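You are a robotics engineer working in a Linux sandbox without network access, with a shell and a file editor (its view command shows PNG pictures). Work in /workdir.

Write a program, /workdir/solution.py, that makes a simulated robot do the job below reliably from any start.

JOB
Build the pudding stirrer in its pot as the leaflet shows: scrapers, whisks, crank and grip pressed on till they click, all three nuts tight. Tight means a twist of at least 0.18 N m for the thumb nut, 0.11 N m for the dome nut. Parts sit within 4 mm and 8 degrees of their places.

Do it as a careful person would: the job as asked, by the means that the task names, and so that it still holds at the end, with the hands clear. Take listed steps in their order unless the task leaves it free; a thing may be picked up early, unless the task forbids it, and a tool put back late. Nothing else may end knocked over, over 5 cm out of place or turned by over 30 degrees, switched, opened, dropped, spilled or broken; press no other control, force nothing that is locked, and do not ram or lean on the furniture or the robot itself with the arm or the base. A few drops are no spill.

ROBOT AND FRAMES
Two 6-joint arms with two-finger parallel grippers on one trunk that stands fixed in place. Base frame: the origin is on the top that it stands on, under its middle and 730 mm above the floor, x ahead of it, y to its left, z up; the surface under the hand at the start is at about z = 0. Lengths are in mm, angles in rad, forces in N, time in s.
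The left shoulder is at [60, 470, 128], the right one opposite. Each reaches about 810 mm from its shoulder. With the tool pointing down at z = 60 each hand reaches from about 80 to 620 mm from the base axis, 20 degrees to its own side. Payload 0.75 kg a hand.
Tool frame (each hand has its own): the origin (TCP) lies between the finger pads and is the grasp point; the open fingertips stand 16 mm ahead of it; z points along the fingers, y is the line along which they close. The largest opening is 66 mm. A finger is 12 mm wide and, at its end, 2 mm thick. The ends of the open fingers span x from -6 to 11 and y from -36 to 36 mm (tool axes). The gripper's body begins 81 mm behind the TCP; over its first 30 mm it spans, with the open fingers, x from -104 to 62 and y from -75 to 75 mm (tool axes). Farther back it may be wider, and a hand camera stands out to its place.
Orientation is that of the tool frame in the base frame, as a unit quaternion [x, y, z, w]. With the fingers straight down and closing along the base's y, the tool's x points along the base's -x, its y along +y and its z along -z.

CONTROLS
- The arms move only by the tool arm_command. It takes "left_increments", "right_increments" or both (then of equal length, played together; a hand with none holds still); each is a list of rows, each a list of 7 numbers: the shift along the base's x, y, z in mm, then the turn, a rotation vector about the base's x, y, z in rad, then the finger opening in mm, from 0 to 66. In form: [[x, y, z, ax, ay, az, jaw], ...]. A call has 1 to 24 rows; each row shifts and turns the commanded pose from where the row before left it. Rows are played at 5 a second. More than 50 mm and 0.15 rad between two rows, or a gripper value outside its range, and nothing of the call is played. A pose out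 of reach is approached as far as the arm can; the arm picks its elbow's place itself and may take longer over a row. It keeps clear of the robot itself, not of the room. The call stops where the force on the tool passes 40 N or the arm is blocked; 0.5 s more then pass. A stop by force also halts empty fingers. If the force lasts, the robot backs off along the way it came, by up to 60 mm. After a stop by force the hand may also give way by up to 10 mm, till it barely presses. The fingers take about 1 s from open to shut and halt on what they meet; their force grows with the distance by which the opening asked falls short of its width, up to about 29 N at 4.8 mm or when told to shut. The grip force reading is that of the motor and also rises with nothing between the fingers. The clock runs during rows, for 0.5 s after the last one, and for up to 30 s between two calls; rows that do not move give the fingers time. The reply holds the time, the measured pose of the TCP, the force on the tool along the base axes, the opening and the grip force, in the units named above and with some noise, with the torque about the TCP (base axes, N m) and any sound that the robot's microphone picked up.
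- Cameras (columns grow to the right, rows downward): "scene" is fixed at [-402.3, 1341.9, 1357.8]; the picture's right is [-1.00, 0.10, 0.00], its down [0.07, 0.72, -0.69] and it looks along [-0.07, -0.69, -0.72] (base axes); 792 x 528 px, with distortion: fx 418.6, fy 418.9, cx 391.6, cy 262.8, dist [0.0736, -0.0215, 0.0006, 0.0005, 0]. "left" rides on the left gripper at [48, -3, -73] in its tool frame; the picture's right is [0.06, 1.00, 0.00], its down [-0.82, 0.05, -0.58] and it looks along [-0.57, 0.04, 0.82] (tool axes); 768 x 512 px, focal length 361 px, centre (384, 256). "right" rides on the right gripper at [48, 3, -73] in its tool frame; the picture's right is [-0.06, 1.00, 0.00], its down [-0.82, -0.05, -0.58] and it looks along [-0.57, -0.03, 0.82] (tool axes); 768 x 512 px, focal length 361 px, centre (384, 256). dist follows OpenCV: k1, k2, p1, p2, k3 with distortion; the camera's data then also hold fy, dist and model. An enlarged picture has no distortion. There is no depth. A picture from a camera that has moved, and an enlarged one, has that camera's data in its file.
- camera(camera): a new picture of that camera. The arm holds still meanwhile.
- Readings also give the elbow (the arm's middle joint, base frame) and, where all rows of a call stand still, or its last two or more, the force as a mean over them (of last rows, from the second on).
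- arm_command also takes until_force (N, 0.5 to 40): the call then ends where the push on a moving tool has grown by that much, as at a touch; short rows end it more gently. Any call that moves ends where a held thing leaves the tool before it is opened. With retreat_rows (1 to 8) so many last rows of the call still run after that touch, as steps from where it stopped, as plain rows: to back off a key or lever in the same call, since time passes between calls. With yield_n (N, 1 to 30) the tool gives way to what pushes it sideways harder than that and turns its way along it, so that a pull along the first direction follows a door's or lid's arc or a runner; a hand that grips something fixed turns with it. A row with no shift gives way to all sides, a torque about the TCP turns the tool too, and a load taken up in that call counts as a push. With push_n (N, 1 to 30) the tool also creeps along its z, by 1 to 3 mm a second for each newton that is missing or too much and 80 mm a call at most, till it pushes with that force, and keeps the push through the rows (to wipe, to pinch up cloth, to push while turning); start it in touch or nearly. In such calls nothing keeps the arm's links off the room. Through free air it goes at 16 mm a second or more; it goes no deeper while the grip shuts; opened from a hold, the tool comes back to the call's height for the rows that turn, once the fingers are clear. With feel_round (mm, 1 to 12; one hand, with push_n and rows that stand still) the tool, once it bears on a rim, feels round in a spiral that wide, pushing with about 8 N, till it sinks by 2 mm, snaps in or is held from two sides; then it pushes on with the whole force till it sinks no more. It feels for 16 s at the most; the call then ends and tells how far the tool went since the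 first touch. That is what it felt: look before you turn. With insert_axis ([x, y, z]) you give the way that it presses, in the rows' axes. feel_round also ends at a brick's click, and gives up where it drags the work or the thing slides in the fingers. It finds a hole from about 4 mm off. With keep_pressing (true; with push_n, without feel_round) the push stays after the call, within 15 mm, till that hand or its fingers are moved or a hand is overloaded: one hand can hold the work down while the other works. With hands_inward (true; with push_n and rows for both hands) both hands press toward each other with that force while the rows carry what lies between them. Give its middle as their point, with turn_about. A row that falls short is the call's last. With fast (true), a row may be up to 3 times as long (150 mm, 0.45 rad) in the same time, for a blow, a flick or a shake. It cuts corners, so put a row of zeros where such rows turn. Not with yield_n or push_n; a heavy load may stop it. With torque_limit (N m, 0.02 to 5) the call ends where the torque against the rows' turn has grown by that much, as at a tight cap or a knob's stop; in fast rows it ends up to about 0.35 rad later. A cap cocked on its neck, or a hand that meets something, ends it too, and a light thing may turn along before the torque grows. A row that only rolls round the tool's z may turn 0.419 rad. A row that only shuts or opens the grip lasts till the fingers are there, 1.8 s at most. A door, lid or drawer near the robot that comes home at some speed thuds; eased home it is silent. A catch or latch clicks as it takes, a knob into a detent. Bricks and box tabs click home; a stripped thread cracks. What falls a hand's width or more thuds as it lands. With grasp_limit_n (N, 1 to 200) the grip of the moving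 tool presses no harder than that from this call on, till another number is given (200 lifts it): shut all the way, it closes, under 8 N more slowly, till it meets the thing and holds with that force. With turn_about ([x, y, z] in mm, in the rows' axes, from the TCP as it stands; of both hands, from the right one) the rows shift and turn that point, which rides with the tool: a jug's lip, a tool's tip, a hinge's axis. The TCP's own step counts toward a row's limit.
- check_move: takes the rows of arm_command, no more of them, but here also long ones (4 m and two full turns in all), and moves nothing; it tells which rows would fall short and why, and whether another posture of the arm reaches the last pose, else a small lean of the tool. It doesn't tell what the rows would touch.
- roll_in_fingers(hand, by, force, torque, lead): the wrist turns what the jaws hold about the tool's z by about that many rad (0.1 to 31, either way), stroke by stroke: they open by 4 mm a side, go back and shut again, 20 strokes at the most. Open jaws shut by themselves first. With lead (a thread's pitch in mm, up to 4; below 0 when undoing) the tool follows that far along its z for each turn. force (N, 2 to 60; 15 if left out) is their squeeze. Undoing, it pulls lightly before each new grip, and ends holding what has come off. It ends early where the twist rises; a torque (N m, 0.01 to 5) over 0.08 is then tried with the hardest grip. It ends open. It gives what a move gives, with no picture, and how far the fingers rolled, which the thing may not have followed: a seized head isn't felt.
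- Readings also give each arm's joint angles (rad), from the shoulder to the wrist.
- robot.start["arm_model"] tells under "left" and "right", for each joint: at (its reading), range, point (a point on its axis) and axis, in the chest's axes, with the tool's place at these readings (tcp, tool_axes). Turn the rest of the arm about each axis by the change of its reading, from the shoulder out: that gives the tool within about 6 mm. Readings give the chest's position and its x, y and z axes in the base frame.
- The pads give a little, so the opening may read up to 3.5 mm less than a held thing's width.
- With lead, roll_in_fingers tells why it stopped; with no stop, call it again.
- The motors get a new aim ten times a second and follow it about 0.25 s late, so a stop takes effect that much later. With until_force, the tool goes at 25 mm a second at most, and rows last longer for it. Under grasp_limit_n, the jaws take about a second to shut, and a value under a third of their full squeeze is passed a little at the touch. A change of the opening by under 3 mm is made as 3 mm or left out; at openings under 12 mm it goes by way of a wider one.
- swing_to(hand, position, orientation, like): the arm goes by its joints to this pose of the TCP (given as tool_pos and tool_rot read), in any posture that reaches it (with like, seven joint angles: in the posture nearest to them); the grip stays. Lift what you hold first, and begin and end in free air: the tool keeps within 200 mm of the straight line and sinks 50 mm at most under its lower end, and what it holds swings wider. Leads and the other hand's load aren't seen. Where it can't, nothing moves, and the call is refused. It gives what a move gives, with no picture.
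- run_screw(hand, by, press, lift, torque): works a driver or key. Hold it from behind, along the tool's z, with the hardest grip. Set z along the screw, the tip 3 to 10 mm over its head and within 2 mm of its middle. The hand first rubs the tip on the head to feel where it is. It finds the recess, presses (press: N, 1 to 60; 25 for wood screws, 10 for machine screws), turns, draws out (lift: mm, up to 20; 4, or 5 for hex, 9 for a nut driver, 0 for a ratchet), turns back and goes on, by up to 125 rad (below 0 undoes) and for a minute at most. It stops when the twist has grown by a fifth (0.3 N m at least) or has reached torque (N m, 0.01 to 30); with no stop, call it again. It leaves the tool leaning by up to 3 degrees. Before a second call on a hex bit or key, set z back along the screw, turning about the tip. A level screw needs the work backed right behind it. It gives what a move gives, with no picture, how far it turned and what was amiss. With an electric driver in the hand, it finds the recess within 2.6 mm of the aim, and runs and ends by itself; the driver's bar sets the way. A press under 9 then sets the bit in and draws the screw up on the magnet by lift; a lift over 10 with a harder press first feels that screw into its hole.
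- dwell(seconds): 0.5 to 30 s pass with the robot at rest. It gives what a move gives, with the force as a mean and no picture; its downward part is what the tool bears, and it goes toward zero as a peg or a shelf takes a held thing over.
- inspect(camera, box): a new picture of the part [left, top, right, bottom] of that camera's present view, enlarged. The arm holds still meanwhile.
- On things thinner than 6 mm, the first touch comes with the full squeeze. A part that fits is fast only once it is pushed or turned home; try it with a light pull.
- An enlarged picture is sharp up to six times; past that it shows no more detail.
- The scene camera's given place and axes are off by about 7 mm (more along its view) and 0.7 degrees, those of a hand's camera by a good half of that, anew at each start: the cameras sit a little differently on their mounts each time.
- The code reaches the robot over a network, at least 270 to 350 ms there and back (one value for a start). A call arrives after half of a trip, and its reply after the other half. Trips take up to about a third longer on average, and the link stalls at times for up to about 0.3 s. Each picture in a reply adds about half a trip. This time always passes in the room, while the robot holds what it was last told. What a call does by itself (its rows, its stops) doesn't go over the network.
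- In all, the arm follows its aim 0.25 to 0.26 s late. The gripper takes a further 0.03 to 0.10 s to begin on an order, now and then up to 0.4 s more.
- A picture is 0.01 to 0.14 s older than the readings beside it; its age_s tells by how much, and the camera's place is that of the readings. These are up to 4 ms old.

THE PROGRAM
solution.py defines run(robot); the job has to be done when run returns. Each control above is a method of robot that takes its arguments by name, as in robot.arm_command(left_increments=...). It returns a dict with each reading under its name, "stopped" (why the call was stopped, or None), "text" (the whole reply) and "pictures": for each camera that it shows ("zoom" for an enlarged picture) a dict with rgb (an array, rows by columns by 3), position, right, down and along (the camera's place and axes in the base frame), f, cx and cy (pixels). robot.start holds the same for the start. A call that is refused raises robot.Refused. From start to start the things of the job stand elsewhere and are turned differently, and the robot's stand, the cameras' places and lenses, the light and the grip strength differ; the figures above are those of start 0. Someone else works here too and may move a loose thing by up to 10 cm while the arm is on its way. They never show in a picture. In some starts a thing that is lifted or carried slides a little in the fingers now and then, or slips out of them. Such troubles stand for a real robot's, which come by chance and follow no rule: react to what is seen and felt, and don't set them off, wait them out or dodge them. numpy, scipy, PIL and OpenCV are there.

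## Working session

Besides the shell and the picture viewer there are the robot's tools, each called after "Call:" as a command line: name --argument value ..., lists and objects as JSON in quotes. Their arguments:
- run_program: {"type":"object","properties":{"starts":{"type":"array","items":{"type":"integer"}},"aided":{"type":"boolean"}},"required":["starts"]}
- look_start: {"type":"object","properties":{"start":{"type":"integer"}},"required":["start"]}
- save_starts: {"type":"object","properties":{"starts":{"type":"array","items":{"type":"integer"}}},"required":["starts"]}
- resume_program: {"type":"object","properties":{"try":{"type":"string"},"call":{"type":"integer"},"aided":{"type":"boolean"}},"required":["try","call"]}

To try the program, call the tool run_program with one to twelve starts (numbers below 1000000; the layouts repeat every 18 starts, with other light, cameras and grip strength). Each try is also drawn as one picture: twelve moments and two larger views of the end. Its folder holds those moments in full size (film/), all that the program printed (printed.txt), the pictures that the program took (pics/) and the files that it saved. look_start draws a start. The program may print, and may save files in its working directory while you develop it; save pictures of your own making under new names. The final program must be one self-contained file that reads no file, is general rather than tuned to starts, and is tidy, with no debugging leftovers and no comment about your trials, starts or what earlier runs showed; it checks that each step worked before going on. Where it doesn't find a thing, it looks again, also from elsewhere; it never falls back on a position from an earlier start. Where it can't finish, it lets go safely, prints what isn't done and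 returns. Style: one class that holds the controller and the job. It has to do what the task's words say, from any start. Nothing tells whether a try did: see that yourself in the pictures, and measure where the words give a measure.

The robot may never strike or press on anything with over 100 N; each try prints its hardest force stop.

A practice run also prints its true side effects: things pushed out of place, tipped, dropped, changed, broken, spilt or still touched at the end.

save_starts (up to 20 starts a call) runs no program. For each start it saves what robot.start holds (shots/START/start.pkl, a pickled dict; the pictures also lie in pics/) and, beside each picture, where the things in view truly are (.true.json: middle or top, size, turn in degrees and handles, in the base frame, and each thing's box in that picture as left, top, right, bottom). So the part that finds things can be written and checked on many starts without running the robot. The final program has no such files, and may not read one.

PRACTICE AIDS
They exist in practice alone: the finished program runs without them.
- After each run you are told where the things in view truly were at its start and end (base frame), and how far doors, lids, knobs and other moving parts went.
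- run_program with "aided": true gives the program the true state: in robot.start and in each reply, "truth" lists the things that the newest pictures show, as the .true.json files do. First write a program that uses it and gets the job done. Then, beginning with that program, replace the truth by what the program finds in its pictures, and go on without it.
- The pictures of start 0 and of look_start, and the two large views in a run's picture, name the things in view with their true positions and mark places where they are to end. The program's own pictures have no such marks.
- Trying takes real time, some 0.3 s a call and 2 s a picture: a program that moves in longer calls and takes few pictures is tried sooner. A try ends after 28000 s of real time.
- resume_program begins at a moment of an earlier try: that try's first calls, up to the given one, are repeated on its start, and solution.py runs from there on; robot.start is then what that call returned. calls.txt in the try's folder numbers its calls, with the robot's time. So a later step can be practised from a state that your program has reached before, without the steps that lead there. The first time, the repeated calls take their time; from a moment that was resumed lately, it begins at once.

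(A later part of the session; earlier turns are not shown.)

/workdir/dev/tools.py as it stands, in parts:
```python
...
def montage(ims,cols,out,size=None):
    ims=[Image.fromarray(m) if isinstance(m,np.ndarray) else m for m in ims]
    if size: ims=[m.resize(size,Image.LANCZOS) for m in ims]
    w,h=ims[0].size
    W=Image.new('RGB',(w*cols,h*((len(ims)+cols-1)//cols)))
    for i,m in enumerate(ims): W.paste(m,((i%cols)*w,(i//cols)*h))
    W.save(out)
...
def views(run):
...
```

```bash
cd /workdir && grep -n "" runs/039_start7/out.txt | sed -n '/STEP 3/,$p' | cut -c1-220 | head -40; grep SURVEY runs/039_start7/out.txt | cut -c1-900; cat dev/trace.py
```

```text
72:[235 530s] === STEP 3 scraper
73:[243 551s]     fit group [85, 86, 87] 0.52 at [183.85  34.84   7.68] d [ 0.85 -3.81  0.7 ] r [0.1 0.  0.3] tilt 0.5 yaw -88.9
74:[250 569s]     fit scraper [88, 89, 90] 0.84 at [171.12 347.99   9.2 ] d [-0.85 -0.14  0.67] r [ 0.7 -2.  -0.1] tilt 89.8 yaw -6.8
75:[250 569s]     fit scraper [88, 89, 90] 0.84 at [171.12 348.     9.2 ] d [-0.  0.  0.] r [ 0. -0. -0.] tilt 89.8 yaw -6.8
76:[250 569s]   choose_grasp scraper . -> (left,T[168.9 330.7 20.3],54.00) lean 1 
77:[252 573s]     fit scraper [91] 0.85 at [170.78 347.82   9.06] d [-0.33 -0.18 -0.14] r [ 0.1  1.1 -0. ] tilt 89.8 yaw -6.8
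78:[255 579s]   settle left T[168.9 330.7 20.3] [ 4.5  0.  11. ] -> 0.30  
79:[256 580s] TROUBLE stopped in row 1 (left hand): the force on the tool passed its limit at 44 N (the readings are from after the stop); the commanded pose is now the measured one ['put_on', 'fetch', 'pick', 'close_in'
80:[259 588s]   draw_back -> None  
81:[266 605s]     fit group [92, 93, 94] 0.50 at [183.97  34.98   7.57] d [ 0.15  0.14 -0.12] r [-0.  0.  0.] tilt 0.5 yaw -88.8
82:[273 623s]     fit scraper [95, 96, 97] 0.81 at [163.21 348.19   9.35] d [-7.49  0.15  0.15] r [0.3 2.8 0.9] tilt 89.8 yaw -5.9
83:[273 623s]     fit scraper [95, 96, 97] 0.83 at [163.02 348.06   9.27] d [0.   0.   0.01] r [ 0.  0. -0.] tilt 89.7 yaw -5.9
84:[273 623s]   choose_grasp scraper . -> (left,T[160.9 328.6 19.3],54.00) lean 11 
85:[275 627s]     fit scraper [98] 0.84 at [162.73 348.19   8.91] d [-0.3   0.13 -0.44] r [ 0.3  0.9 -0. ] tilt 89.9 yaw -5.9
86:[282 641s]   settle left T[160.9 328.6 19.3] [ 4.5  0.  11. ] -> 1.52  
87:[283 643s] TROUBLE stopped in row 1 (left hand): the force on the tool passed its limit at 47 N (the readings are from after the stop); the commanded pose is now the measured one ['put_on', 'fetch', 'pick', 'close_in'
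88:[286 649s]   draw_back -> None  
89:[293 666s]     fit group [99, 100, 101] 0.53 at [183.85  34.77   7.41] d [-0.12 -0.16 -0.16] r [-0. -0.  0.] tilt 0.5 yaw -88.8
90:[300 683s]     fit scraper [102, 103, 104] 0.64 at [156.62 347.25   9.11] d [-6.83 -0.77 -0.21] r [ 0.9  7.2 -0.9] tilt 89.8 yaw -6.8
91:[300 683s]     fit scraper [102, 103, 104] 0.84 at [155.68 347.28   9.25] d [-0.   -0.    0.01] r [-0.  0. -0.] tilt 89.8 yaw -6.8
92:[300 683s]   choose_grasp scraper . -> (left,T[153.3 327.9 19.2],54.00) lean 11 
93:[302 688s]     fit scraper [105] 0.84 at [155.56 347.25   8.81] d [-0.13 -0.02 -0.43] r [ 0.1  1.  -0. ] tilt 89.8 yaw -6.8
94:[309 702s] TROUBLE stopped in row 6 (left hand): the force on the tool passed its limit at 40 N (the readings are from after the stop); the commanded pose is now the measured one ['put_on', 'fetch', 'pick', 'close_in'
95:[310 705s]   draw_back -> None  
96:[317 722s]     fit group [106, 107, 108] 0.51 at [183.76  34.95   7.58] d [-0.16  0.13  0.17] r [ 0.1 -0.1 -0.1] tilt 0.4 yaw -88.9
97:[324 739s]     fit scraper [109, 110, 111] 0.87 at [155.74 347.08   9.39] d [ 0.07 -0.2   0.13] r [ 0.  -0.2  0. ] tilt 89.8 yaw -6.8
98:[324 739s]     fit scraper [109, 110, 111] 0.87 at [155.74 347.08   9.39] d [-0.   -0.    0.01] r [-0.  0.  0.] tilt 89.8 yaw -6.8
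99:[324 739s]   choose_grasp scraper . -> (left,T[153.3 327.7 19.3],54.00) lean 11 
100:[326 744s]     fit scraper [112] 0.84 at [155.6 347.1   9.1] d [-0.16  0.02 -0.32] r [ 0.2  1.1 -0. ] tilt 89.9 yaw -6.8
101:[331 754s] TROUBLE stopped in row 6 (left hand): the force on the tool passed its limit at 40 N (the readings are from after the stop); the commanded pose is now the measured one ['put_on', 'fetch', 'pick', 'close_in
102:[332 758s]   draw_back -> None  
103:[339 775s]     fit group [113, 114, 115] 0.53 at [183.86  34.86   7.49] d [ 0.07 -0.11 -0.09] r [ 0. -0. -0.] tilt 0.4 yaw -88.9
104:[346 792s]     fit scraper [116, 117, 118] 0.87 at [155.88 347.19   9.49] d [0.14 0.12 0.1 ] r [-0. -0. -0.] tilt 89.8 yaw -6.8
105:[346 792s]     fit scraper [116, 117, 118] 0.87 at [155.88 347.19   9.49] d [-0.    0.    0.01] r [ 0. -0.  0.] tilt 89.8 yaw -6.8
106:[346 792s]   choose_grasp scraper . -> (left,T[153.4 327.8 19.4],54.00) lean 11 
107:[348 797s]     fit scraper [119] 0.82 at [155.42 346.88   9.41] d [-0.48 -0.31 -0.13] r [ 0.3  1.1 -0.1] tilt 89.9 yaw -6.8
108:[355 811s] TROUBLE stopped in row 6 (left hand): the force on the tool passed its limit at 41 N (the readings are from after the stop); the commanded pose is now the measured one ['put_on', 'fetch', 'pick', 'close_in
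109:[356 815s]   draw_back -> None  
110:[356 815s] Traceback (most recent call last):
111:  File "solution.py", line 2177, in run_steps
[90 198s] SURVEY 134s 1 [('pot', 383, 102, 52, 0, 4), ('paddle', 438, 386, 71, 0, 5), ('bridge', 364, -92, 24, 6, 2), ('lid', 418, -178, 23, 0, 4), ('lid', 417, -276, 23, 0, 4), ('crank', 293, -190, 29, 1, 3), ('scraper', 178, 251, 9, 88, 1), ('scraper', 169, 321, 9, 88, 2), ('thumb nut', 332, 327, 17, 2, 3), ('thumb nut', 210, 564, 7, 6, 4), ('bush', 221, -324, 23, 2, 3), ('dome nut', 373, -374, 11, 2, 5), ('whisk', 265, 530, 27, 89, 4), ('whisk', 333, 407, 42, 0, 3), ('grip', 159, -116, 14, 81, 3)]
"""trace.py run ck n0 first last hand: tool poses of calls"""
import sys; sys.path.insert(0,'/workdir/dev')
from off import *
run,ck,n0,a,c,h=sys.argv[1:7]; n0,a,c=int(n0),int(a),int(c)
b,m,L=at(run,ck)
for i in range(a,c+1):
    n,kw,r,_=L[i-n0]
    if 'left_joint angles' not in r: print(i,n); continue
    b.take_readings(r); T=b.tool(h); rows=np.array(kw.get(h+'_increments',[[0]*7]))
    print(i,len(rows),rows[:,:6].sum(0),rows[-1,6],'| tcp',T[:3,3],'ax',T[:3,2],'j6 %.2f'%b.arms[h].joints[5],'w',b.arms[h].width,'F',b.arms[h].force,'T',r[h+'_ft_torque'],(r['stopped'] or '')[:40])
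```

```bash
cd /workdir && grep -n "" runs/039_start8/out.txt | sed -n '/STEP 3/,$p' | cut -c1-220 | head -16; grep -n "" runs/039_start11/out.txt | sed -n '/STEP 3/,$p' | cut -c1-220 | head -20; cat dev/tools.py
```

```text
93:[307 686s] === STEP 3 scraper
94:[314 701s]     fit group [100, 101, 102] 0.40 at [194.17  -5.04   8.9 ] d [ 1.26 -2.2   0.66] r [ 0.5 -0.1  0.2] tilt 0.9 yaw -81.0
95:[321 718s]     fit scraper [103, 104, 105] 0.58 at [298.02 361.05   9.17] d [0.14 0.29 0.3 ] r [-1.6  1.   0.4] tilt 90.9 yaw 109.5
96:[321 718s]     fit scraper [103, 104, 105] 0.58 at [298.03 361.04   9.15] d [ 0.02 -0.   -0.03] r [ 0. -0.  0.] tilt 90.9 yaw 109.5
97:[321 718s]   choose_grasp scraper . -> (left,T[314.7 367.1 23.9],54.00) lean 1 
98:[323 723s]     fit scraper [106] 0.45 at [297.92 360.69  10.5 ] d [-0.1  -0.39  0.92] r [ 0.   0.9 -0.1] tilt 91.7 yaw 109.4
99:[327 731s] TROUBLE stopped in row 6 (left hand): the force on the tool passed its limit at 43 N (the readings are from after the stop); the commanded pose is now the measured one ['put_on', 'fetch', 'pick', 'close_in'
100:[328 733s]   draw_back -> None  
101:[334 748s]     fit group [107, 108, 109] 0.48 at [194.1   -4.57   7.6 ] d [ 0.1   1.31 -1.29] r [-0.8  0.2  0.1] tilt 0.7 yaw -80.8
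102:[341 766s]     fit scraper [110, 111, 112] 0.59 at [298.16 360.9    8.97] d [ 0.13 -0.11 -0.22] r [0.4 0.2 0.1] tilt 90.9 yaw 109.6
103:[341 766s]     fit scraper [110, 111, 112] 0.59 at [298.14 360.91   9.  ] d [-0.01  0.    0.01] r [-0. -0.  0.] tilt 90.9 yaw 109.6
104:[341 766s]   choose_grasp scraper . -> (left,T[314.8 366.9 23.7],54.00) lean 1 
105:[343 770s]     fit scraper [113] 0.48 at [297.9  361.01  10.27] d [-0.25  0.04  0.94] r [-0.2  0.7 -0.1] tilt 91.7 yaw 109.4
106:[347 778s] TROUBLE stopped in row 6 (left hand): the force on the tool passed its limit at 48 N (the readings are from after the stop); the commanded pose is now the measured one ['put_on', 'fetch', 'pick', 'close_in
107:[348 781s]   draw_back -> None  
108:[354 796s]     fit group [114, 115, 116] 0.48 at [193.97  -4.69   7.61] d [-0.16 -0.14  0.01] r [ 0.  -0.  -0.1] tilt 0.7 yaw -80.9
72:[237 537s] === STEP 3 scraper
73:[244 553s]     fit group [84, 85, 86] 0.54 at [192.08  -5.24   5.78] d [-0.8  -2.23  0.21] r [ 0.1  0.1 -1.3] tilt 0.2 yaw -88.8
74:[251 570s]     fit scraper [87, 88, 89] 0.74 at [349.01 382.47   9.74] d [ 0.48  0.21 -0.96] r [ 0.7 -6.8  1.4] tilt 80.2 yaw -32.9
75:[251 570s]     fit scraper [87, 88, 89] 0.74 at [349.01 382.48   9.74] d [ 0.   -0.   -0.01] r [-0.  -0.1  0. ] tilt 80.2 yaw -32.9
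76:[251 570s]   choose_grasp scraper . -> (left,T[344.2 377.9 21.9],54.00) lean 12 
77:[253 575s]     fit scraper [90] 0.82 at [348.75 382.24   9.63] d [-0.26 -0.24 -0.13] r [ 0.9  1.3 -0.3] tilt 80.2 yaw -33.2
78:[255 579s]   settle left T[344.2 377.9 21.9] [ 4.5  0.  11. ] -> 0.47  
79:[256 580s] TROUBLE stopped in row 1 (left hand): the force on the tool passed its limit at 40 N (the readings are from after the stop); the commanded pose is now the measured one ['put_on', 'fetch', 'pick', 'close_in'
80:[259 587s]   draw_back -> None  
81:[265 602s]     fit group [91, 92, 93] 0.56 at [192.05  -5.15   6.08] d [-0.04  0.15  0.3 ] r [-0.1 -0.   0.1] tilt 0.2 yaw -88.7
82:[272 619s]     fit scraper [94, 95, 96] 0.72 at [340.53 387.44   9.34] d [-7.77  4.42 -0.8 ] r [1.4 0.6 1.7] tilt 81.0 yaw -31.3
83:[272 619s]     fit scraper [94, 95, 96] 0.75 at [340.45 387.66   9.56] d [-0.01  0.02  0.04] r [ 0.1  0.1 -0. ] tilt 81.0 yaw -31.5
84:[279 635s]     fit scraper [97, 98, 99] 0.74 at [340.32 387.37   9.24] d [-0.11 -0.29 -0.26] r [ 0.2  0.5 -0. ] tilt 80.8 yaw -31.5
85:[279 635s]     fit scraper [97, 98, 99] 0.74 at [340.33 387.34   9.25] d [ 0.   -0.01  0.01] r [0. 0. 0.] tilt 80.8 yaw -31.5
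86:[279 635s]   choose_grasp scraper . -> (left,T[331.1 374.8 22.8],54.00) lean 11 
87:[282 645s]     fit scraper [100] 0.82 at [340.8  387.42   9.35] d [ 0.54 -0.    0.07] r [0.1 0.  0.1] tilt 80.9 yaw -31.4
88:[284 649s]   settle left T[331.1 374.8 22.8] [ 4.5  0.  11. ] -> 0.32  
89:[285 650s]   take_hold left scraper -> None w 29.4 span 34.0 
90:[287 653s]     fit scraper [101] 0.84 at [340.41 387.89  43.59] d [-0.83  1.4   0.26] r [-0.3  0.9 -2.3] tilt 82.1 yaw -29.0
91:[287 653s]   plan_hand_over left . -> (T[360.  0. 190.],T[-6.6 0. 49.9],31)  
import pickle, glob, numpy as np, cv2, json
from PIL import Image
from scipy.spatial.transform import Rotation as Rot
np.set_printoptions(precision=2,suppress=True,linewidth=180)
def load(run):
    L=[]
    with open(f'{run}/log.pkl','rb') as f:
        while True:
            try: L.append(pickle.load(f))
            except EOFError: break
    files=sorted([x for x in glob.glob(f'{run}/pics/*.png') if not x.split('/')[-1].startswith('000_')],key=lambda x:int(x.split('/')[-1].split('_')[0]))
    pics=[]
    k=max(len(files)-sum(len(l[2]['pictures']) for l in L if l[0]!='start'),0)
    for i,(n,kw,r,tag) in enumerate(L):
        if n=='start': 
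            continue
        for c,p in r['pictures'].items():
            p['file']=files[k]; k+=1; p['call']=i; p['tag']=tag; p['r']=r; p['hand']=kw.get('camera'); p['kind']=c
            pics.append(p)
    return L,pics
def rgb(p): return np.array(Image.open(p['file']).convert('RGB'))
def camT(p):
    R=np.stack([p['right'],p['down'],p['along']],1); U,_,V=np.linalg.svd(R)
    return U@V,np.array(p['position'],float)
def montage(ims,cols,out,size=None):
    ims=[Image.fromarray(m) if isinstance(m,np.ndarray) else m for m in ims]
    if size: ims=[m.resize(size,Image.LANCZOS) for m in ims]
    w,h=ims[0].size
    W=Image.new('RGB',(w*cols,h*((len(ims)+cols-1)//cols)))
    for i,m in enumerate(ims): W.paste(m,((i%cols)*w,(i//cols)*h))
    W.save(out)
from types import SimpleNamespace
def views(run):
    files=sorted([x for x in glob.glob(f'{run}/pics/*.png') if not x.split('/')[-1].startswith('000_')],key=lambda x:int(x.split('/')[-1].split('_')[0]))
    V=[]
    with open(f'{run}/views.pkl','rb') as f:
        while True:
            try: d=pickle.load(f)
            except EOFError: break
            V.append(View(**d))
    k=max(len(files)-V[-1].index-1,0) if V else 0
    for v in V: v.file=files[v.index+k] if v.index+k<len(files) else None
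    return V
class View(SimpleNamespace):
    @property
    def rgb(s):
        if '_rgb' not in vars(s): s._rgb=np.array(Image.open(s.file).convert('RGB'))
        return s._rgb
def ortho(v,plane,xr,yr,s=4,grid=10,gain=1,gamma=1):
    """picture on a plane (pose; x right, y down), with mm grid"""
    K=np.array([[v.f,0,v.centre[0]],[0,v.f,v.centre[1]],[0,0,1]])
    H=K@(np.linalg.inv(v.pose)@plane)[:3,[0,1,3]]@np.array([[1/s,0,xr[0]],[0,1/s,yr[0]],[0,0,1]])
    im=cv2.warpPerspective(v.rgb,H,(int((xr[1]-xr[0])*s),int((yr[1]-yr[0])*s)),flags=cv2.INTER_CUBIC|cv2.WARP_INVERSE_MAP)
    im=(np.clip(im/255*gain,0,1)**gamma*255).astype(np.uint8); o=im.copy()
    for x in range(int(np.ceil(xr[0]/grid))*grid,int(xr[1]),grid):
        u=int(round((x-xr[0])*s)); cv2.line(o,(u,0),(u,o.shape[0]),(0,255,255) if x else (255,0,0),1); cv2.putText(im,str(x),(u+1,10),0,.33,(255,255,0))
    for y in range(int(np.ceil(yr[0]/grid))*grid,int(yr[1]),grid):
        u=int(round((y-yr[0])*s)); cv2.line(o,(0,u),(o.shape[1],u),(0,255,255) if y else (255,0,0),1); cv2.putText(im,str(y),(1,u-1),0,.33,(255,255,0))
    return cv2.addWeighted(im,.75,o,.25,0)
```

```bash
cd /workdir && python3 dev/trace.py runs/039_start7 s3 0 250 259 left | cut -c1-230; echo; python3 dev/trace.py runs/039_start7 s3 0 301 310 left | cut -c1-230; echo; python3 dev/trace.py runs/039_start8 s3 0 322 328 left | cut -c1-230; echo;  python3 dev/trace.py runs/039_start11 s3 0 252 257 left | cut -c1-230
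python3 - <<'E'
import sys; sys.path.insert(0,'/workdir/dev')
from tools import *
a=views('runs/039_start7'); b=views('runs/039_start8'); c=views('runs/039_start11')
g=lambda V,i:[v for v in V if v.index==i][0].rgb
montage([g(a,88),g(a,90),g(a,91),g(b,103),g(b,104),g(b,106),g(c,87),g(c,89),g(c,90)],3,'pics/m1.png',(512,341))
E
```

```text
250 inspect
251 12 [-41.97  -8.9  -72.97   0.29  -0.2    0.8 ] 54.00000000000013 | tcp [168.52 332.88  65.31] ax [ 0.01 -0.   -1.  ] j6 -0.79 w 53.4 F [ 4.1 -3.2  0.7] T [0.13, 0.2, 0.03] 
252 inspect
253 3 [ -0.5    0.09 -36.71   0.02   0.01   0.01] 54.00000000000013 | tcp [167.96 331.36  31.15] ax [ 0.01  0.   -1.  ] j6 -0.77 w 53.4 F [ 1.4 -0.2  4.2] T [0.12, 0.18, 0.07] 
254 6 [  0.99  -0.43 -10.74  -0.01  -0.01   0.  ] 54.00000000000013 | tcp [169.7  329.13  20.67] ax [ 0.02 -0.01 -1.  ] j6 -0.77 w 53.6 F [ 1.7 -0.3 14.7] T [0.41, 0.57, 0.01] 
255 6 [-0.87  1.55 -0.39  0.01  0.   -0.01] 54.00000000000013 | tcp [168.68 330.43  20.53] ax [ 0.01 -0.   -1.  ] j6 -0.77 w 53.4 F [ 0.   0.1 12. ] T [0.21, 0.49, -0.01] 
256 1 [0. 0. 0. 0. 0. 0.] 0.0 | tcp [161.12 331.53  19.97] ax [-0.01  0.   -1.  ] j6 -0.79 w 29.4 F [ 0.6 -1.6  0.1] T [0.07, -0.04, -0.09] stopped in row 1 (left hand): the force 
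257 1 [0. 0. 0. 0. 0. 0.] 39.4 | tcp [161.06 330.61  20.14] ax [-0.01  0.   -1.  ] j6 -0.78 w 39.1 F [-1.9  1.   1.4] T [-0.06, 0.03, 0.05] 
258 5 [ 0.95 -1.74 48.11 -0.02 -0.   -0.01] 39.4 | tcp [161.65 332.35  64.71] ax [-0.01  0.   -1.  ] j6 -0.79 w 39.1 F [ 0.4 -0.5 -5.2] T [-0.14, -0.2, -0.02] 
259 18 [108.76  68.6  201.46   0.03   0.03   1.39] 39.4 | tcp [272.05 397.41 265.56] ax [-0.02  0.01 -1.  ] j6 0.01 w 39.1 F [-2.4 -0.4 -2.1] T [-0.06, 0.06, -0.01] 

301 14 [-48.73 -18.4  -76.47   0.54  -0.33   0.75] 54.00000000000007 | tcp [153.46 320.15  63.94] ax [ 0.05  0.21 -0.98] j6 -0.47 w 54.1 F [ 1.5 -2.9  2.2] T [0.16, 0.08, 0.04] 
302 inspect
303 3 [ -0.44   6.04 -32.51  -0.02   0.02   0.02] 54.00000000000007 | tcp [152.2  326.46  32.66] ax [ 0.03  0.19 -0.98] j6 -0.48 w 54.1 F [-0.5 -1.2  3.4] T [0.22, 0.02, 0.0] 
304 6 [  1.26   1.67 -13.21  -0.    -0.01   0.  ] 54.00000000000007 | tcp [153.93 326.24  20.94] ax [ 0.03  0.19 -0.98] j6 -0.47 w 54.3 F [-0.6 -0.4 18.7] T [0.26, 0.53, 0.04] 
305 6 [-0.68  1.66 -1.69  0.01  0.    0.  ] 54.00000000000007 | tcp [153.59 326.04  20.83] ax [ 0.04  0.19 -0.98] j6 -0.48 w 54.5 F [-0.3 -2.3 29.2] T [0.3, 0.99, 0.06] 
306 6 [-0.18  0.92 -0.79  0.    0.    0.  ] 54.00000000000007 | tcp [153.71 326.64  20.7 ] ax [ 0.03  0.19 -0.98] j6 -0.48 w 54.5 F [-0.6 -0.5 34.4] T [0.29, 1.1, 0.05] 
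307 6 [-0.15  0.42 -0.49  0.    0.    0.  ] 54.00000000000007 | tcp [153.99 326.97  20.79] ax [ 0.03  0.19 -0.98] j6 -0.48 w 54.5 F [-0.9 -1.7 36.1] T [0.32, 1.13, 0.1] 
308 6 [-0.18  0.24 -0.39  0.    0.    0.  ] 54.00000000000007 | tcp [153.67 326.47  20.71] ax [ 0.03  0.19 -0.98] j6 -0.48 w 54.5 F [-0.9 -1.3 35.1] T [0.29, 1.12, 0.05] 
309 6 [-0.08  0.28 -0.29  0.    0.    0.  ] 54.00000000000007 | tcp [154.75 326.96  20.94] ax [ 0.03  0.19 -0.98] j6 -0.48 w 54.3 F [-0.9 -1.8  2.3] T [-0.17, 0.07, -0.05] stopped in row 6 (left hand): the force 
310 14 [112.89  70.11 254.05  -0.2   -0.08   1.37] 54.00000000000007 | tcp [269.26 398.15 268.6 ] ax [-0.    0.01 -1.  ] j6 0.02 w 54.1 F [ 1.2 -0.6 -3.7] T [0.0, -0.21, 0.03] 

322 13 [ 64.77 -25.04 -51.09  -0.02   0.66   0.62] 54.00000000000002 | tcp [311.84 368.66  64.52] ax [-0.03 -0.01 -1.  ] j6 0.74 w 53.4 F [-6.3  1.8 -0.3] T [0.02, -0.21, -0.06] 
323 inspect
324 2 [ -0.6   -1.06 -31.45  -0.    -0.01   0.  ] 54.00000000000002 | tcp [314.73 367.94  36.2 ] ax [-0.01 -0.02 -1.  ] j6 0.74 w 53.4 F [ 0.4 -0.2  2.9] T [0.11, 0.06, -0.08] 
325 6 [  0.18  -0.1  -12.25   0.     0.    -0.  ] 54.00000000000002 | tcp [319.15 366.37  27.99] ax [-0.   -0.02 -1.  ] j6 0.74 w 52.8 F [-1.2  0.2 18.7] T [-0.45, 0.12, 0.0] 
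326 6 [-4.51  0.78 -4.08  0.01  0.01 -0.01] 54.00000000000002 | tcp [318.18 366.01  28.04] ax [ 0.   -0.02 -1.  ] j6 0.74 w 52.4 F [-1.2  3.4 26.6] T [-0.69, 0.18, -0.07] 
327 6 [-1.77  0.56 -2.05  0.    0.01  0.  ] 54.00000000000002 | tcp [316.93 365.74  28.12] ax [-0.   -0.02 -1.  ] j6 0.73 w 53.0 F [-2.   1.4  4.7] T [-0.16, -0.2, -0.05] stopped in row 6 (left hand): the force 
328 8 [-51.53  35.52 245.61   0.03  -0.04  -0.65] 54.00000000000002 | tcp [270.15 401.57 269.36] ax [-0.   -0.01 -1.  ] j6 0.06 w 53.4 F [-0.6  0.1 -4. ] T [-0.05, -0.14, -0.02] 

252 16 [ 70.6  -18.09 -63.96  -0.25   1.01   1.4 ] 54.00000000000004 | tcp [341.86 387.89  60.84] ax [-0.01 -0.2  -0.98] j6 1.00 w 53.5 F [-6.9  0.9 -0.3] T [0.02, -0.22, 0.04] 
253 inspect
254 2 [ -1.04  -6.65 -29.92  -0.01  -0.02   0.  ] 54.00000000000004 | tcp [345.01 380.94  36.08] ax [ 0.01 -0.21 -0.98] j6 0.96 w 53.5 F [0.8 0.5 3.6] T [0.01, 0.19, -0.07] 
255 6 [ -0.73  -1.61 -14.25   0.01   0.     0.  ] 54.00000000000004 | tcp [344.64 378.07  22.53] ax [ 0.01 -0.22 -0.98] j6 0.94 w 53.5 F [1.  1.7 7.1] T [0.01, 0.29, -0.03] 
256 1 [0. 0. 0. 0. 0. 0.] 0.0 | tcp [337.5  382.87  20.74] ax [-0.01 -0.21 -0.98] j6 0.95 w 29.4 F [1.9 0.4 0.9] T [0.02, -0.11, 0.02] stopped in row 1 (left hand): the force 
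257 1 [0. 0. 0. 0. 0. 0.] 39.4 | tcp [339.28 381.96  21.35] ax [-0.   -0.21 -0.98] j6 0.95 w 39.0 F [ 3.4 -1.9  1.4] T [0.06, 0.04, -0.06] 
```

View /workdir/pics/m1.png

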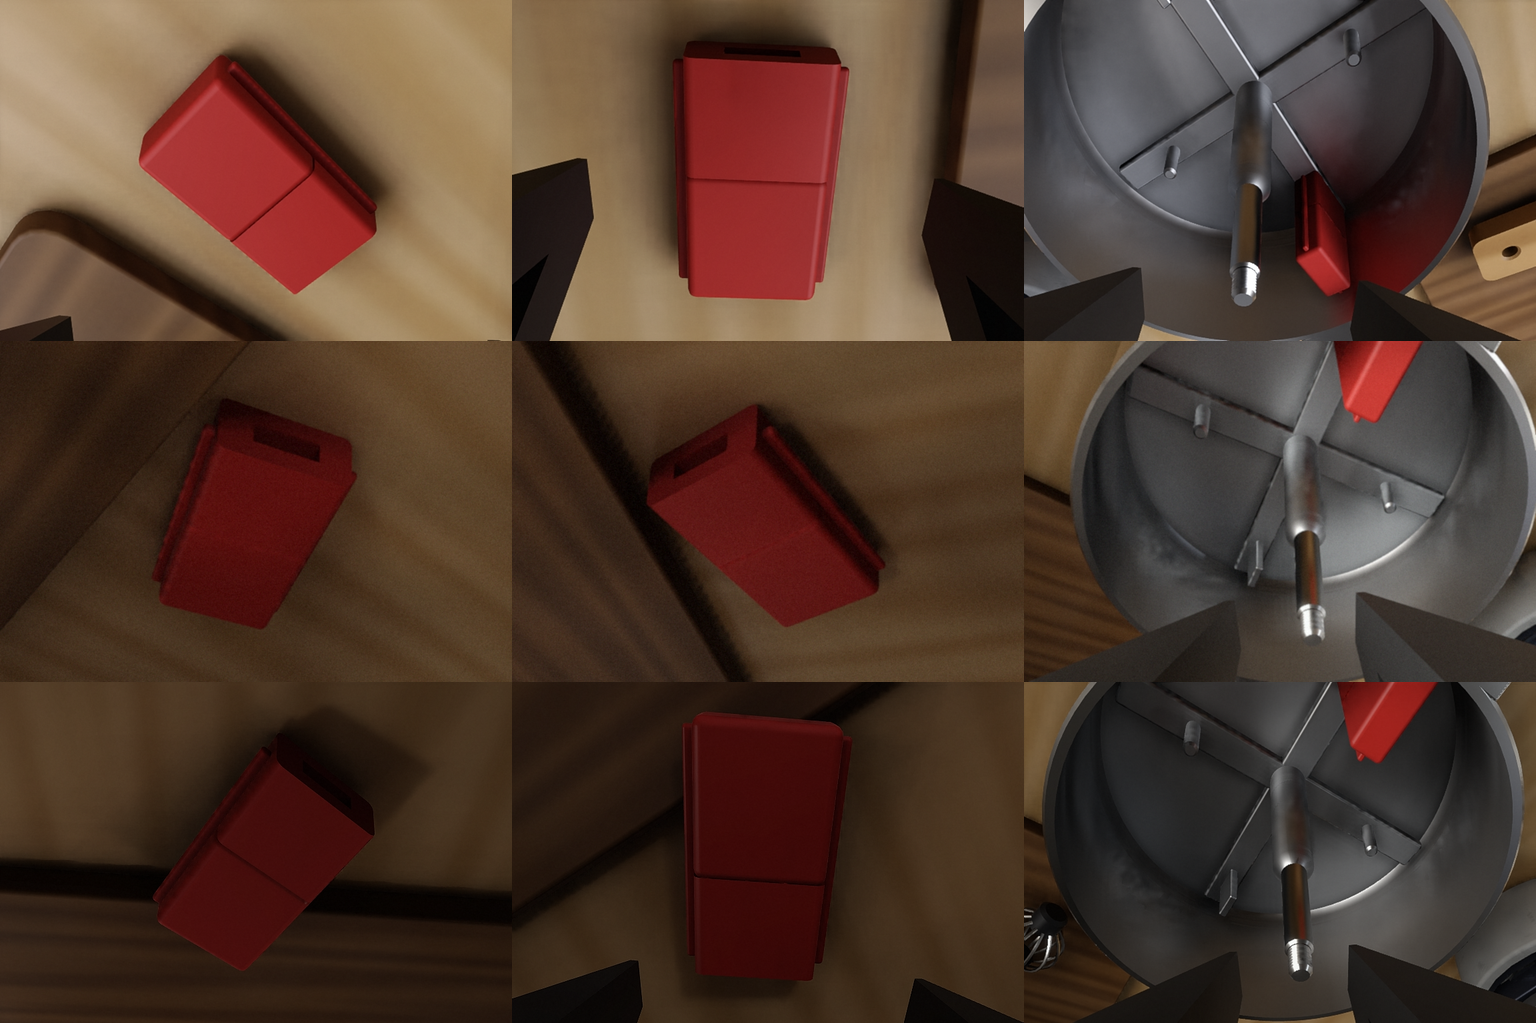

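```bash
cd /workdir && grep -n "" runs/039_start6/out.txt | sed -n '/STEP 2/,$p' | cut -c1-200 | head -48; echo; grep -n "" runs/039_start2/out.txt | sed -n '/STEP 3/,/STEP 4/p' | cut -c1-200 | head -30
```

```text
59:[238 588s] === STEP 2 scraper
60:[245 604s]     fit paddle [88, 89, 90] 0.50 at [224.82 -10.28   5.06] d [ 0.27 -0.1  -0.12] r [0.1 0.1 0.2] tilt 0.2 yaw -84.2
61:[252 619s]     fit scraper [91, 92, 93] 0.42 at [350.44 347.02  14.02] d [-0.25  0.05  1.96] r [-4.1 -1.3  0.1] tilt 89.8 yaw -90.4
62:[252 619s]     fit scraper [91, 92, 93] 0.42 at [350.44 347.02  14.01] d [-0.01  0.01  0.02] r [-0.1  0.  -0. ] tilt 89.8 yaw -90.4
63:[252 619s]   choose_grasp scraper . -> (left,T[342. 353.6 27.6],54.00) lean 26 
64:[254 624s]     fit scraper [94] 0.47 at [349.91 347.49  15.09] d [-0.52  0.58  1.24] r [ 1.1  0.3 -0.3] tilt 89.5 yaw -90.5
65:[261 638s]   settle left T[342. 353.6 27.6] [ 4.5  0.  11. ] -> 2.66  
66:[262 640s]   take_hold left scraper -> None w 30.5 span 34.0 
67:[264 643s]     fit scraper [95] 0.30 at [346.07 347.61  56.15] d [0.91 0.31 0.29] r [-0.2  4.9 -0.4] tilt 84.9 yaw -90.6
68:[264 643s]     fit scraper [95] 0.32 at [345.89 347.49  55.78] d [1.04 0.34 0.28] r [-0.2  5.7 -0.4] tilt 84.2 yaw -90.5
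69:[264 643s]     fit scraper [95] 0.26 at [346.   348.24  55.27] d [-0.07  0.73  0.96] r [-0.8  0.1 -1.3] tilt 78.4 yaw -89.5
70:[264 643s]     fit scraper [95] 0.33 at [347.38 347.5   55.8 ] d [ 0.88 -0.38  1.11] r [ 0.4  8.8 -1.9] tilt 91.1 yaw -88.8
71:[264 643s]     fit scraper [95] 0.35 at [348.32 346.55  53.33] d [-1.3  -0.32  0.02] r [ 0.4  1.2 -2.3] tilt 87.4 yaw -88.4
72:[264 643s]     fit scraper [95] 0.31 at [347.82 345.75  52.31] d [-1.9   0.34 -0.16] r [ 0.2 -0.2 -0.3] tilt 79.2 yaw -90.6
73:[264 643s]     fit scraper [95] 0.32 at [346.85 347.59  56.25] d [ 1.33 -0.3  -2.95] r [ 0.3  5.9 -1.5] tilt 93.9 yaw -89.3
74:[264 643s]     fit scraper [95] 0.31 at [344.94 346.31  53.05] d [ 2.09 -0.28 -3.63] r [-0.9 -0.8 -1.9] tilt 89.4 yaw -88.9
75:[264 643s]     fit scraper [95] 0.31 at [349.22 345.9   52.07] d [-2.83 -0.3  -1.3 ] r [ 0.3 -8.1 -2.2] tilt 85.5 yaw -88.5
76:[264 643s]     fit scraper [95] 0.25 at [342.61 346.68  56.39] d [ 4.29 -0.44 -1.54] r [ 0.5 -7.1  0.3] tilt 106.3 yaw -91.3
77:[264 643s] TROUBLE the scraper does not sit in the fingers as it should ['put_on', 'fetch', 'pick', 'measure_held']
78:[265 646s]   draw_back -> None  
79:[272 666s]     fit paddle [96, 97, 98] 0.45 at [224.47 -10.85   5.58] d [-0.28 -0.66  0.52] r [ 0.1  0.1 -0. ] tilt 0.3 yaw -84.2
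80:[274 675s]   plan_hand_over left . -> (T[360.  0. 190.],T[ 4.5 0. 51. ],31)  
81:[276 680s]     fit scraper [99] 0.45 at [364.25 -11.29 167.96] d [1.09 0.29 0.27] r [-0.8 -2.5 -0.6] tilt 29.5 yaw -3.7
82:[276 680s]     fit scraper [99] 0.41 at [364.19 -13.18 166.88] d [0.32 0.26 0.01] r [-1.9  2.3 -1.7] tilt 27.6 yaw -4.8
83:[276 680s]     fit scraper [99] 0.34 at [365.11 -16.08 167.08] d [-0.91  0.48  1.46] r [-2.3  0.7  1.4] tilt 30.6 yaw -5.6
84:[276 680s]     fit scraper [99] 0.41 at [365.35 -12.6  167.12] d [ 0.96 -0.32  0.84] r [-1.2  4.1 -0.8] tilt 31.1 yaw -4.1
85:[276 680s]     fit scraper [99] 0.59 at [362.47 -14.74 172.74] d [ 6.29 -0.46 -0.22] r [-2.1 -5.6 -0.4] tilt 30.8 yaw -5.1
86:[276 680s]     fit scraper [99] 0.40 at [366.02 -18.08 166.03] d [-1.92 -0.03 -0.54] r [-3.4 -1.2  1.3] tilt 30.0 yaw -6.9
87:[276 680s]     fit scraper [99] 0.44 at [363.12 -14.18 172.03] d [ 6.25 -0.18 -1.73] r [-1.6  1.4  0.4] tilt 33.4 yaw -4.7
88:[276 680s]     fit scraper [99] 0.57 at [361.85 -19.62 171.94] d [ 6.39 -0.22 -3.57] r [-2.2  1.3 -1.2] tilt 28.2 yaw -5.1
89:[276 680s]     fit scraper [99] 0.45 at [364.78 -19.93 166.09] d [-0.74 -0.15 -0.66] r [-1.  -7.6 -1.6] tilt 27.5 yaw -3.6
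90:[276 680s]     fit scraper [99] 0.37 at [363.09 -16.34 170.86] d [ 4.76 -0.44 -1.6 ] r [ 0.3 -4.8 -0.8] tilt 35.1 yaw -2.3
91:[279 684s]     fit scraper [100, 101] 0.40 at [362.87 -12.62 173.81] d [ 0.69 -0.5  -2.77] r [-2.3  0.3 -0.3] tilt 30.6 yaw -7.6
92:[279 684s]     fit scraper [100, 101] 0.41 at [362.86 -12.65 173.78] d [ 0.68 -0.49 -2.75] r [-2.3  0.4 -0.3] tilt 30.6 yaw -7.6
93:[279 684s]     fit scraper [100, 101] 0.44 at [361.12 -14.38 173.41] d [0.05 0.8  1.41] r [ 0.1 -6.4 -0.8] tilt 28.7 yaw -4.9
94:[279 684s]     fit scraper [100, 101] 0.38 at [363.16 -14.23 172.46] d [ 1.32  0.46 -2.11] r [-0.6  5.   1.1] tilt 34.5 yaw -5.7
95:[279 684s]     fit scraper [100, 101] 0.33 at [362.22 -18.42 171.49] d [-0.53  0.14 -2.06] r [-0.3  0.9 -1.8] tilt 28.8 yaw -5.2
96:[279 684s]     fit scraper [100, 101] 0.40 at [362.41 -14.72 173.74] d [-0.27 -0.51 -3.26] r [ 1.  -6.4 -0.9] tilt 28.7 yaw -3.8
97:[279 684s]     fit scraper [100, 101] 0.31 at [364.69 -21.74 170.53] d [-0.54 -0.4   0.73] r [-0.2  4.6  0.9] tilt 34.4 yaw -5.3
98:[279 684s]     fit scraper [100, 101] 0.25 at [364.19 -24.53 170.47] d [-1.89 -0.51 -0.79] r [1.1 0.7 0. ] tilt 30.5 yaw -3.9
99:[279 684s]     fit scraper [100, 101] 0.35 at [362.02 -20.62 172.51] d [-0.73  0.01 -4.06] r [-0.6 -2.7 -1.1] tilt 27.8 yaw -5.6
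100:[279 684s]     fit scraper [100, 101] 0.26 at [364.43 -24.76 170.24] d [ 0.01 -0.42 -3.87] r [-0.3 10.2  0.3] tilt 31.6 yaw -5.4
101:[283 694s]   settle right T[342.3 -21.6 219.8] [ 4.5  0.  11. ] -> 0.45  
102:[284 695s]   take_hold right scraper -> None w 12.7 span 13.3 
103:[288 699s]     fit scraper [102, 103] 0.52 at [361.19 -13.16 172.28] d [1.02 0.53 0.46] r [1.1 0.8 0.1] tilt 29.4 yaw -7.7
104:[289 705s]   fetch scraper . -> (right,T[60. 0. 5.]) lean 1 
105:[291 710s]     fit paddle [104] 0.55 at [224.57 -10.85   6.12] d [0.04 0.1  0.54] r [-0.1 -0.1  0. ] tilt 0.2 yaw -84.2
106:[292 710s]     fit scraper [105] 0.46 at [226.02 -72.21  93.43] d [1.44 0.23 0.99] r [-0.6  1.  -1.5] tilt 3.2 yaw 97.3

72:[239 528s] === STEP 3 scraper
73:[246 543s]     fit group [87, 88, 89] 0.50 at [249.86 -20.84   5.83] d [-1.42  0.13 -0.27] r [ 0.   0.2 -0.8] tilt 0.3 yaw -92.3
74:[252 558s]     fit scraper [90, 91, 92] 0.77 at [ 175.88 -201.43    7.37] d [-1.37 -1.08  0.92] r [-0.3  0.1 -0.2] tilt 90.2 yaw -90.4
75:[252 558s]     fit scraper [90, 91, 92] 0.77 at [ 175.88 -201.43    7.37] d [ 0. -0.  0.] r [-0.  0.  0.] tilt 90.2 yaw -90.4
76:[252 558s]   choose_grasp scraper . -> (right,T[ 167.3 -201.2  18.4],54.00) lean 1 
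77:[254 561s]     fit scraper [93] 0.84 at [ 176.35 -201.17    6.86] d [ 0.48  0.28 -0.32] r [-0.8  0.4 -0.1] tilt 89.7 yaw -90.4
78:[256 565s]   settle right T[ 167.3 -201.2  18.4] [ 4.5  0.  11. ] -> 0.28  
79:[257 567s]   take_hold right scraper -> None w 29.4 span 34.0 
80:[259 569s]     fit scraper [94] 0.78 at [ 177.1  -201.75   31.79] d [-0.23  0.08  0.55] r [-0.6  1.2  1.1] tilt 89.3 yaw -91.5
81:[259 569s]   plan_hand_over right . -> (T[360.  0. 190.],T[-4.5 0. 51. ],31)  
82:[261 575s]     fit scraper [95] 0.73 at [367.     7.97 174.93] d [ 0.01 -0.04  0.19] r [ 0.6 -0.5  0. ] tilt 35.4 yaw -169.4
83:[264 579s]     fit scraper [96, 97] 0.75 at [367.21   7.31 174.23] d [ 0.17  0.18 -0.25] r [-0.6 -0.1 -0.1] tilt 35.6 yaw -170.0
84:[266 583s]   settle left T[346.6 24.7 217.8] [ 4.5  0.  11. ] -> 0.96  
85:[267 584s]   take_hold left scraper -> None w 12.2 span 13.3 
86:[271 588s]     fit scraper [98, 99] 0.77 at [367.02   6.72 172.14] d [ 0.17 -0.01  1.16] r [ 0.1 -0.1  0.3] tilt 35.7 yaw -170.2
87:[272 594s]   fetch scraper . -> (left,T[-60.  0.  5.]) lean 0 
88:[274 598s]     fit group [100] 0.66 at [249.9  -21.39   5.15] d [ 0.04 -0.15 -0.67] r [-0.4  0.   0.1] tilt 0.3 yaw -92.3
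89:[275 598s]     fit scraper [101] 0.78 at [248.63  39.9   94.91] d [-0.06  0.01 -0.2 ] r [ 0.1 -0.1  0.2] tilt 2.0 yaw 87.7
90:[277 603s]   settle left T[251.8 33.5 87.8] [ 5.42 -0.06 50.83] -> 0.20  
91:[278 603s]     fit scraper [102] 0.52 at [251.73  42.35  37.36] d [ 2.04  0.36 -1.25] r [-0.9  3.6 -0.6] tilt 3.6 yaw 88.1
92:[279 605s]   settle left T[251.7 32.8 87. ] [ 9.16  0.72 49.52] -> 0.53  
93:[280 605s]     fit scraper [103] 0.48 at [251.3   42.48  37.88] d [ 1.1   0.2  -0.12] r [-0.6  5.2  0. ] tilt 5.6 yaw 87.9
94:[281 608s]   settle left T[251.8 33.8 87.5] [12.76  1.22 49.13] -> 0.40  
95:[282 608s]     fit scraper [104] 0.60 at [249.87  35.91  35.24] d [-1.54 -0.24  1.2 ] r [ 0.7 -2.4  0.2] tilt 2.3 yaw 87.6
96:[284 611s]   lower left T[252.3 39.1 11. ] -> 22.18 [-4.24  4.2  22.18] ['stopped in row 3 (left hand): the force on the tool changed by as much as w'] 
97:[285 621s]   feel_home left T[252.3 39.1 11. ] 25 -> -1.88 [-6.34 -3.81 -1.88] ['the left tool went since the first touch: [-2.0, -4.5, -23.6]', 'stopped in row 6 (left hand): it sank and bears aga
98:[285 621s] TROUBLE the scraper has missed its peg ['put_on', 'clip_on']
99:[286 627s]   draw_back -> None  
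100:[292 641s]     fit group [105, 106, 107] 0.51 at [251.47 -21.06   5.94] d [ 1.59 -0.3   0.11] r [ 0.1 -0.  -0.8] tilt 0.3 yaw -93.1
101:[296 649s]   lower left T[370. 400.  0.] 6.00 -> -0.11 [-1.01  0.5  -0.11] ['stopped in row 2 (left hand): the force on the tool changed by as much as w'] 
```

```bash
cd /workdir && head -12 runs/039_start5/out.txt | cut -c1-700; grep -n "" runs/039_start5/out.txt | sed -n '/STEP 0/,/STEP 1/p' | cut -c1-200;  tail -32 runs/039_start5/out.txt | cut -c1-200
```

```text
[56 114s] calibrated on 103 pairs of pictures to 0.42 px
[56 114s] left off [ 0.93  0.07 -0.21 -2.98 -1.49  1.17] mount [ 50.58  -1.27 -71.36] [-0.58 -0.34 -0.06] base [ 60.   470.57 127.48] [ 0.12 -0.31 -0.01]
[56 114s] right off [-0.76 -0.68 -0.04  2.11 -1.12  0.18] mount [ 47.93   1.64 -73.22] [0.13 0.08 0.04] base [  60.2  -470.37  127.92] [-0.1   0.31 -0.  ]
[154 362s] TROUBLE stopped in row 8 (right hand): the force on the tool passed its limit at 48 N (the readings are from after the stop); the commanded pose is now the measured one ['locate', 'search', 'measure', 'look_at', 'travel', 'play', 'order']
[155 366s]   draw_back -> None  
[252 571s]   search grip -> None  20s
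[252 571s] SURVEY 335s 1 [('pot', 375, -83, 51, 0, 5), ('paddle', 441, 192, 73, 0, 6), ('bridge', 370, -289, 26, 1, 5), ('lid', 425, -373, 26, 0, 5), ('lid', 483, -554, 20, 12, 5), ('crank', 300, -387, 28, 1, 5), ('scraper', 251, 214, 19, 84, 6), ('scraper', 233, 95, 16, 88, 6), ('thumb nut', 336, 132, 17, 1, 6), ('thumb nut', 496, -63, 4, 5, 10), ('bush', 361, -471, 22, 7, 5), ('dome nut', 335, -558, 11, 1, 5), ('whisk', 270, 375, 16, 89, 7), ('whisk', 336, 213, 42, 0, 6), ('grip', 299, -567, 13, 86, 4)]
[252 571s] CHECKPOINT s0 call 252
[252 571s] === STEP 0 pot
[252 571s]   plan_pot pot -> [205. -10.   0.]  
[258 587s]     fit pot [116, 117, 118] 0.57 at [377.09 -84.49   2.18] d [ 0.8  -1.2   2.17] r [ 0.1 -1.1  0. ] tilt 1.1 yaw -90.3
[265 605s]     fit scraper [119, 120, 121] 0.49 at [214.    75.58  17.04] d [-0.34  0.74  1.27] r [-3.5 -2.5  0.3] tilt 89.5 yaw 135.8
9:[252 571s] === STEP 0 pot
10:[252 571s]   plan_pot pot -> [205. -10.   0.]  
11:[258 587s]     fit pot [116, 117, 118] 0.57 at [377.09 -84.49   2.18] d [ 0.8  -1.2   2.17] r [ 0.1 -1.1  0. ] tilt 1.1 yaw -90.3
12:[265 605s]     fit scraper [119, 120, 121] 0.49 at [214.    75.58  17.04] d [-0.34  0.74  1.27] r [-3.5 -2.5  0.3] tilt 89.5 yaw 135.8
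13:[265 605s]     fit scraper [119, 120, 121] 0.72 at [251.41 114.32  17.63] d [ 0. -0. -0.] r [-0.  0. -0.] tilt 90.1 yaw -44.4
14:[265 605s]   choose_grasp scraper None -> (left,T[239.1 101.9 28.6],54.00) lean 1 
15:[268 613s]     fit scraper [122] 0.75 at [252.54 114.77  18.17] d [1.18 0.41 0.46] r [0.7 0.5 0.1] tilt 90.3 yaw -44.2
16:[270 617s]   settle left T[239.1 101.9 28.6] [ 4.5  0.  11. ] -> 0.86  
17:[271 618s]   take_hold left scraper -> None w 29.5 span 34.0 
18:[273 620s]     fit scraper [123] 0.75 at [249.98 117.36  39.67] d [-0.66  0.44  0.12] r [ 0.2  0.5 -2.4] tilt 90.8 yaw -42.0
19:[278 636s]   lower left T[342.6 398.8  6.7] 6.00 -> 1.75 [ 1.66 -0.17  1.75] ['stopped in row 3 (left hand): the force on the tool changed by as much as w'] 
20:[280 640s]   set_down left left . -> None  
21:[283 646s]     fit pot [124] 0.66 at [376.74 -84.98   2.07] d [ 0.07 -0.14 -0.11] r [-0.4  0.5 -0.4] tilt 0.7 yaw -90.7
22:[287 654s]   settle right T[302.7 -47.4 80.2] [ 4.5  0.  11. ] -> 0.92  
23:[299 679s]     fit pot [125, 126, 127] 0.55 at [204.23  -2.7    0.59] d [ 2.93  5.85 -1.58] r [0.1 0.7 4.5] tilt 0.4 yaw -85.8
24:[299 679s] done 51s real, cpu 76
25:[299 679s] CHECKPOINT s1 call 299
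26:[299 679s] === STEP 1 paddle
[905 1888s]   roll left 5.40 False tw -0.31 j6 2.64 [193.7  102.78 111.54] ['stopped in row 3 (left hand): the torque grew by the amount asked; the comm']
[907 1890s]   wind left 2.0 drift [-0.88  0.32  0.16] [-10.33  -0.31] axis change [0. 0. 0.]
[908 1890s]     fit thumb nut [273] 0.69 at [193.63 102.97  92.89] d [-0.61  0.29  0.07] r [-0.  0. -0.] tilt 0.0 yaw -0.0
[912 1899s]   settle left T[196.4 105.9 112.4] [ 4.5  0.  11. ] 0.80 0.80 4 -> 1.67  
[915 1902s]   roll left 0.03 True tw 0.22 j6 2.00 [195.91 105.13 111.2 ] []
[916 1903s]   roll left 0.03 True tw 0.41 j6 1.99 [195.99 105.13 111.2 ] []
[917 1904s] Traceback (most recent call last):
  File "solution.py", line 2177, in run_steps
    checkpoint(b,f's{k}'); t=time.time(); b.note('=== STEP',k,name); step(); b.step=k+1; b.note('done %.0fs real, cpu %.0f'%(time.time()-t,time.process_time()))
                                                                     ~~~~^^
  File "solution.py", line 2020, in <lambda>
    yield "thumb nut", lambda: self.insist(self.tighten_thumb_nut,
                               ~~~~~~~~~~~^^^^^^^^^^^^^^^^^^^^^^^^
                                           self.fit("thumb nut", pot, studs, self.thread_on, loose=10.0))
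                                           ^^^^^^^^^^^^^^^^^^^^^^^^^^^^^^^^^^^^^^^^^^^^^^^^^^^^^^^^^^^^^^
  File "solution.py", line 1986, in insist
    return step(*arguments)
  File "solution.py", line 1858, in tighten_thumb_nut
    self.tighten(nut, shift(z=RIM + 12), 0.18)
    ~~~~~~~~~~~~^^^^^^^^^^^^^^^^^^^^^^^^^^^^^^
  File "solution.py", line 1848, in tighten
    if gap < 2.5 and (stopped or gap < 0) and self.pull_tight(hand, nut, torque):
                                              ~~~~~~~~~~~~~~~^^^^^^^^^^^^^^^^^^^
  File "solution.py", line 2081, in f
    t=time.process_time(); r=getattr(StirrerBuilder,name)(s,*a,**k)
                             ~~~~~~~~~~~~~~~~~~~~~~~~~~~~^^^^^^^^^^
  File "solution.py", line 1832, in pull_tight
    return np.sort(twists)[-3] > torque + 0.08
           ~~~~~~~~~~~~~~~^^^^
IndexError: index -3 is out of bounds for axis 0 with size 2

[919 1908s] TRUTH [('pot', 311, 265, 62, -130, 0), ('paddle', 310, 264, 76, -130, 0), ('bridge', 311, 264, 96, 50, 0), ('scraper', 271, 218, 48, 50, 0), ('whisk', 274, 294, 51, -80, 0), ('thumb nut', 
```

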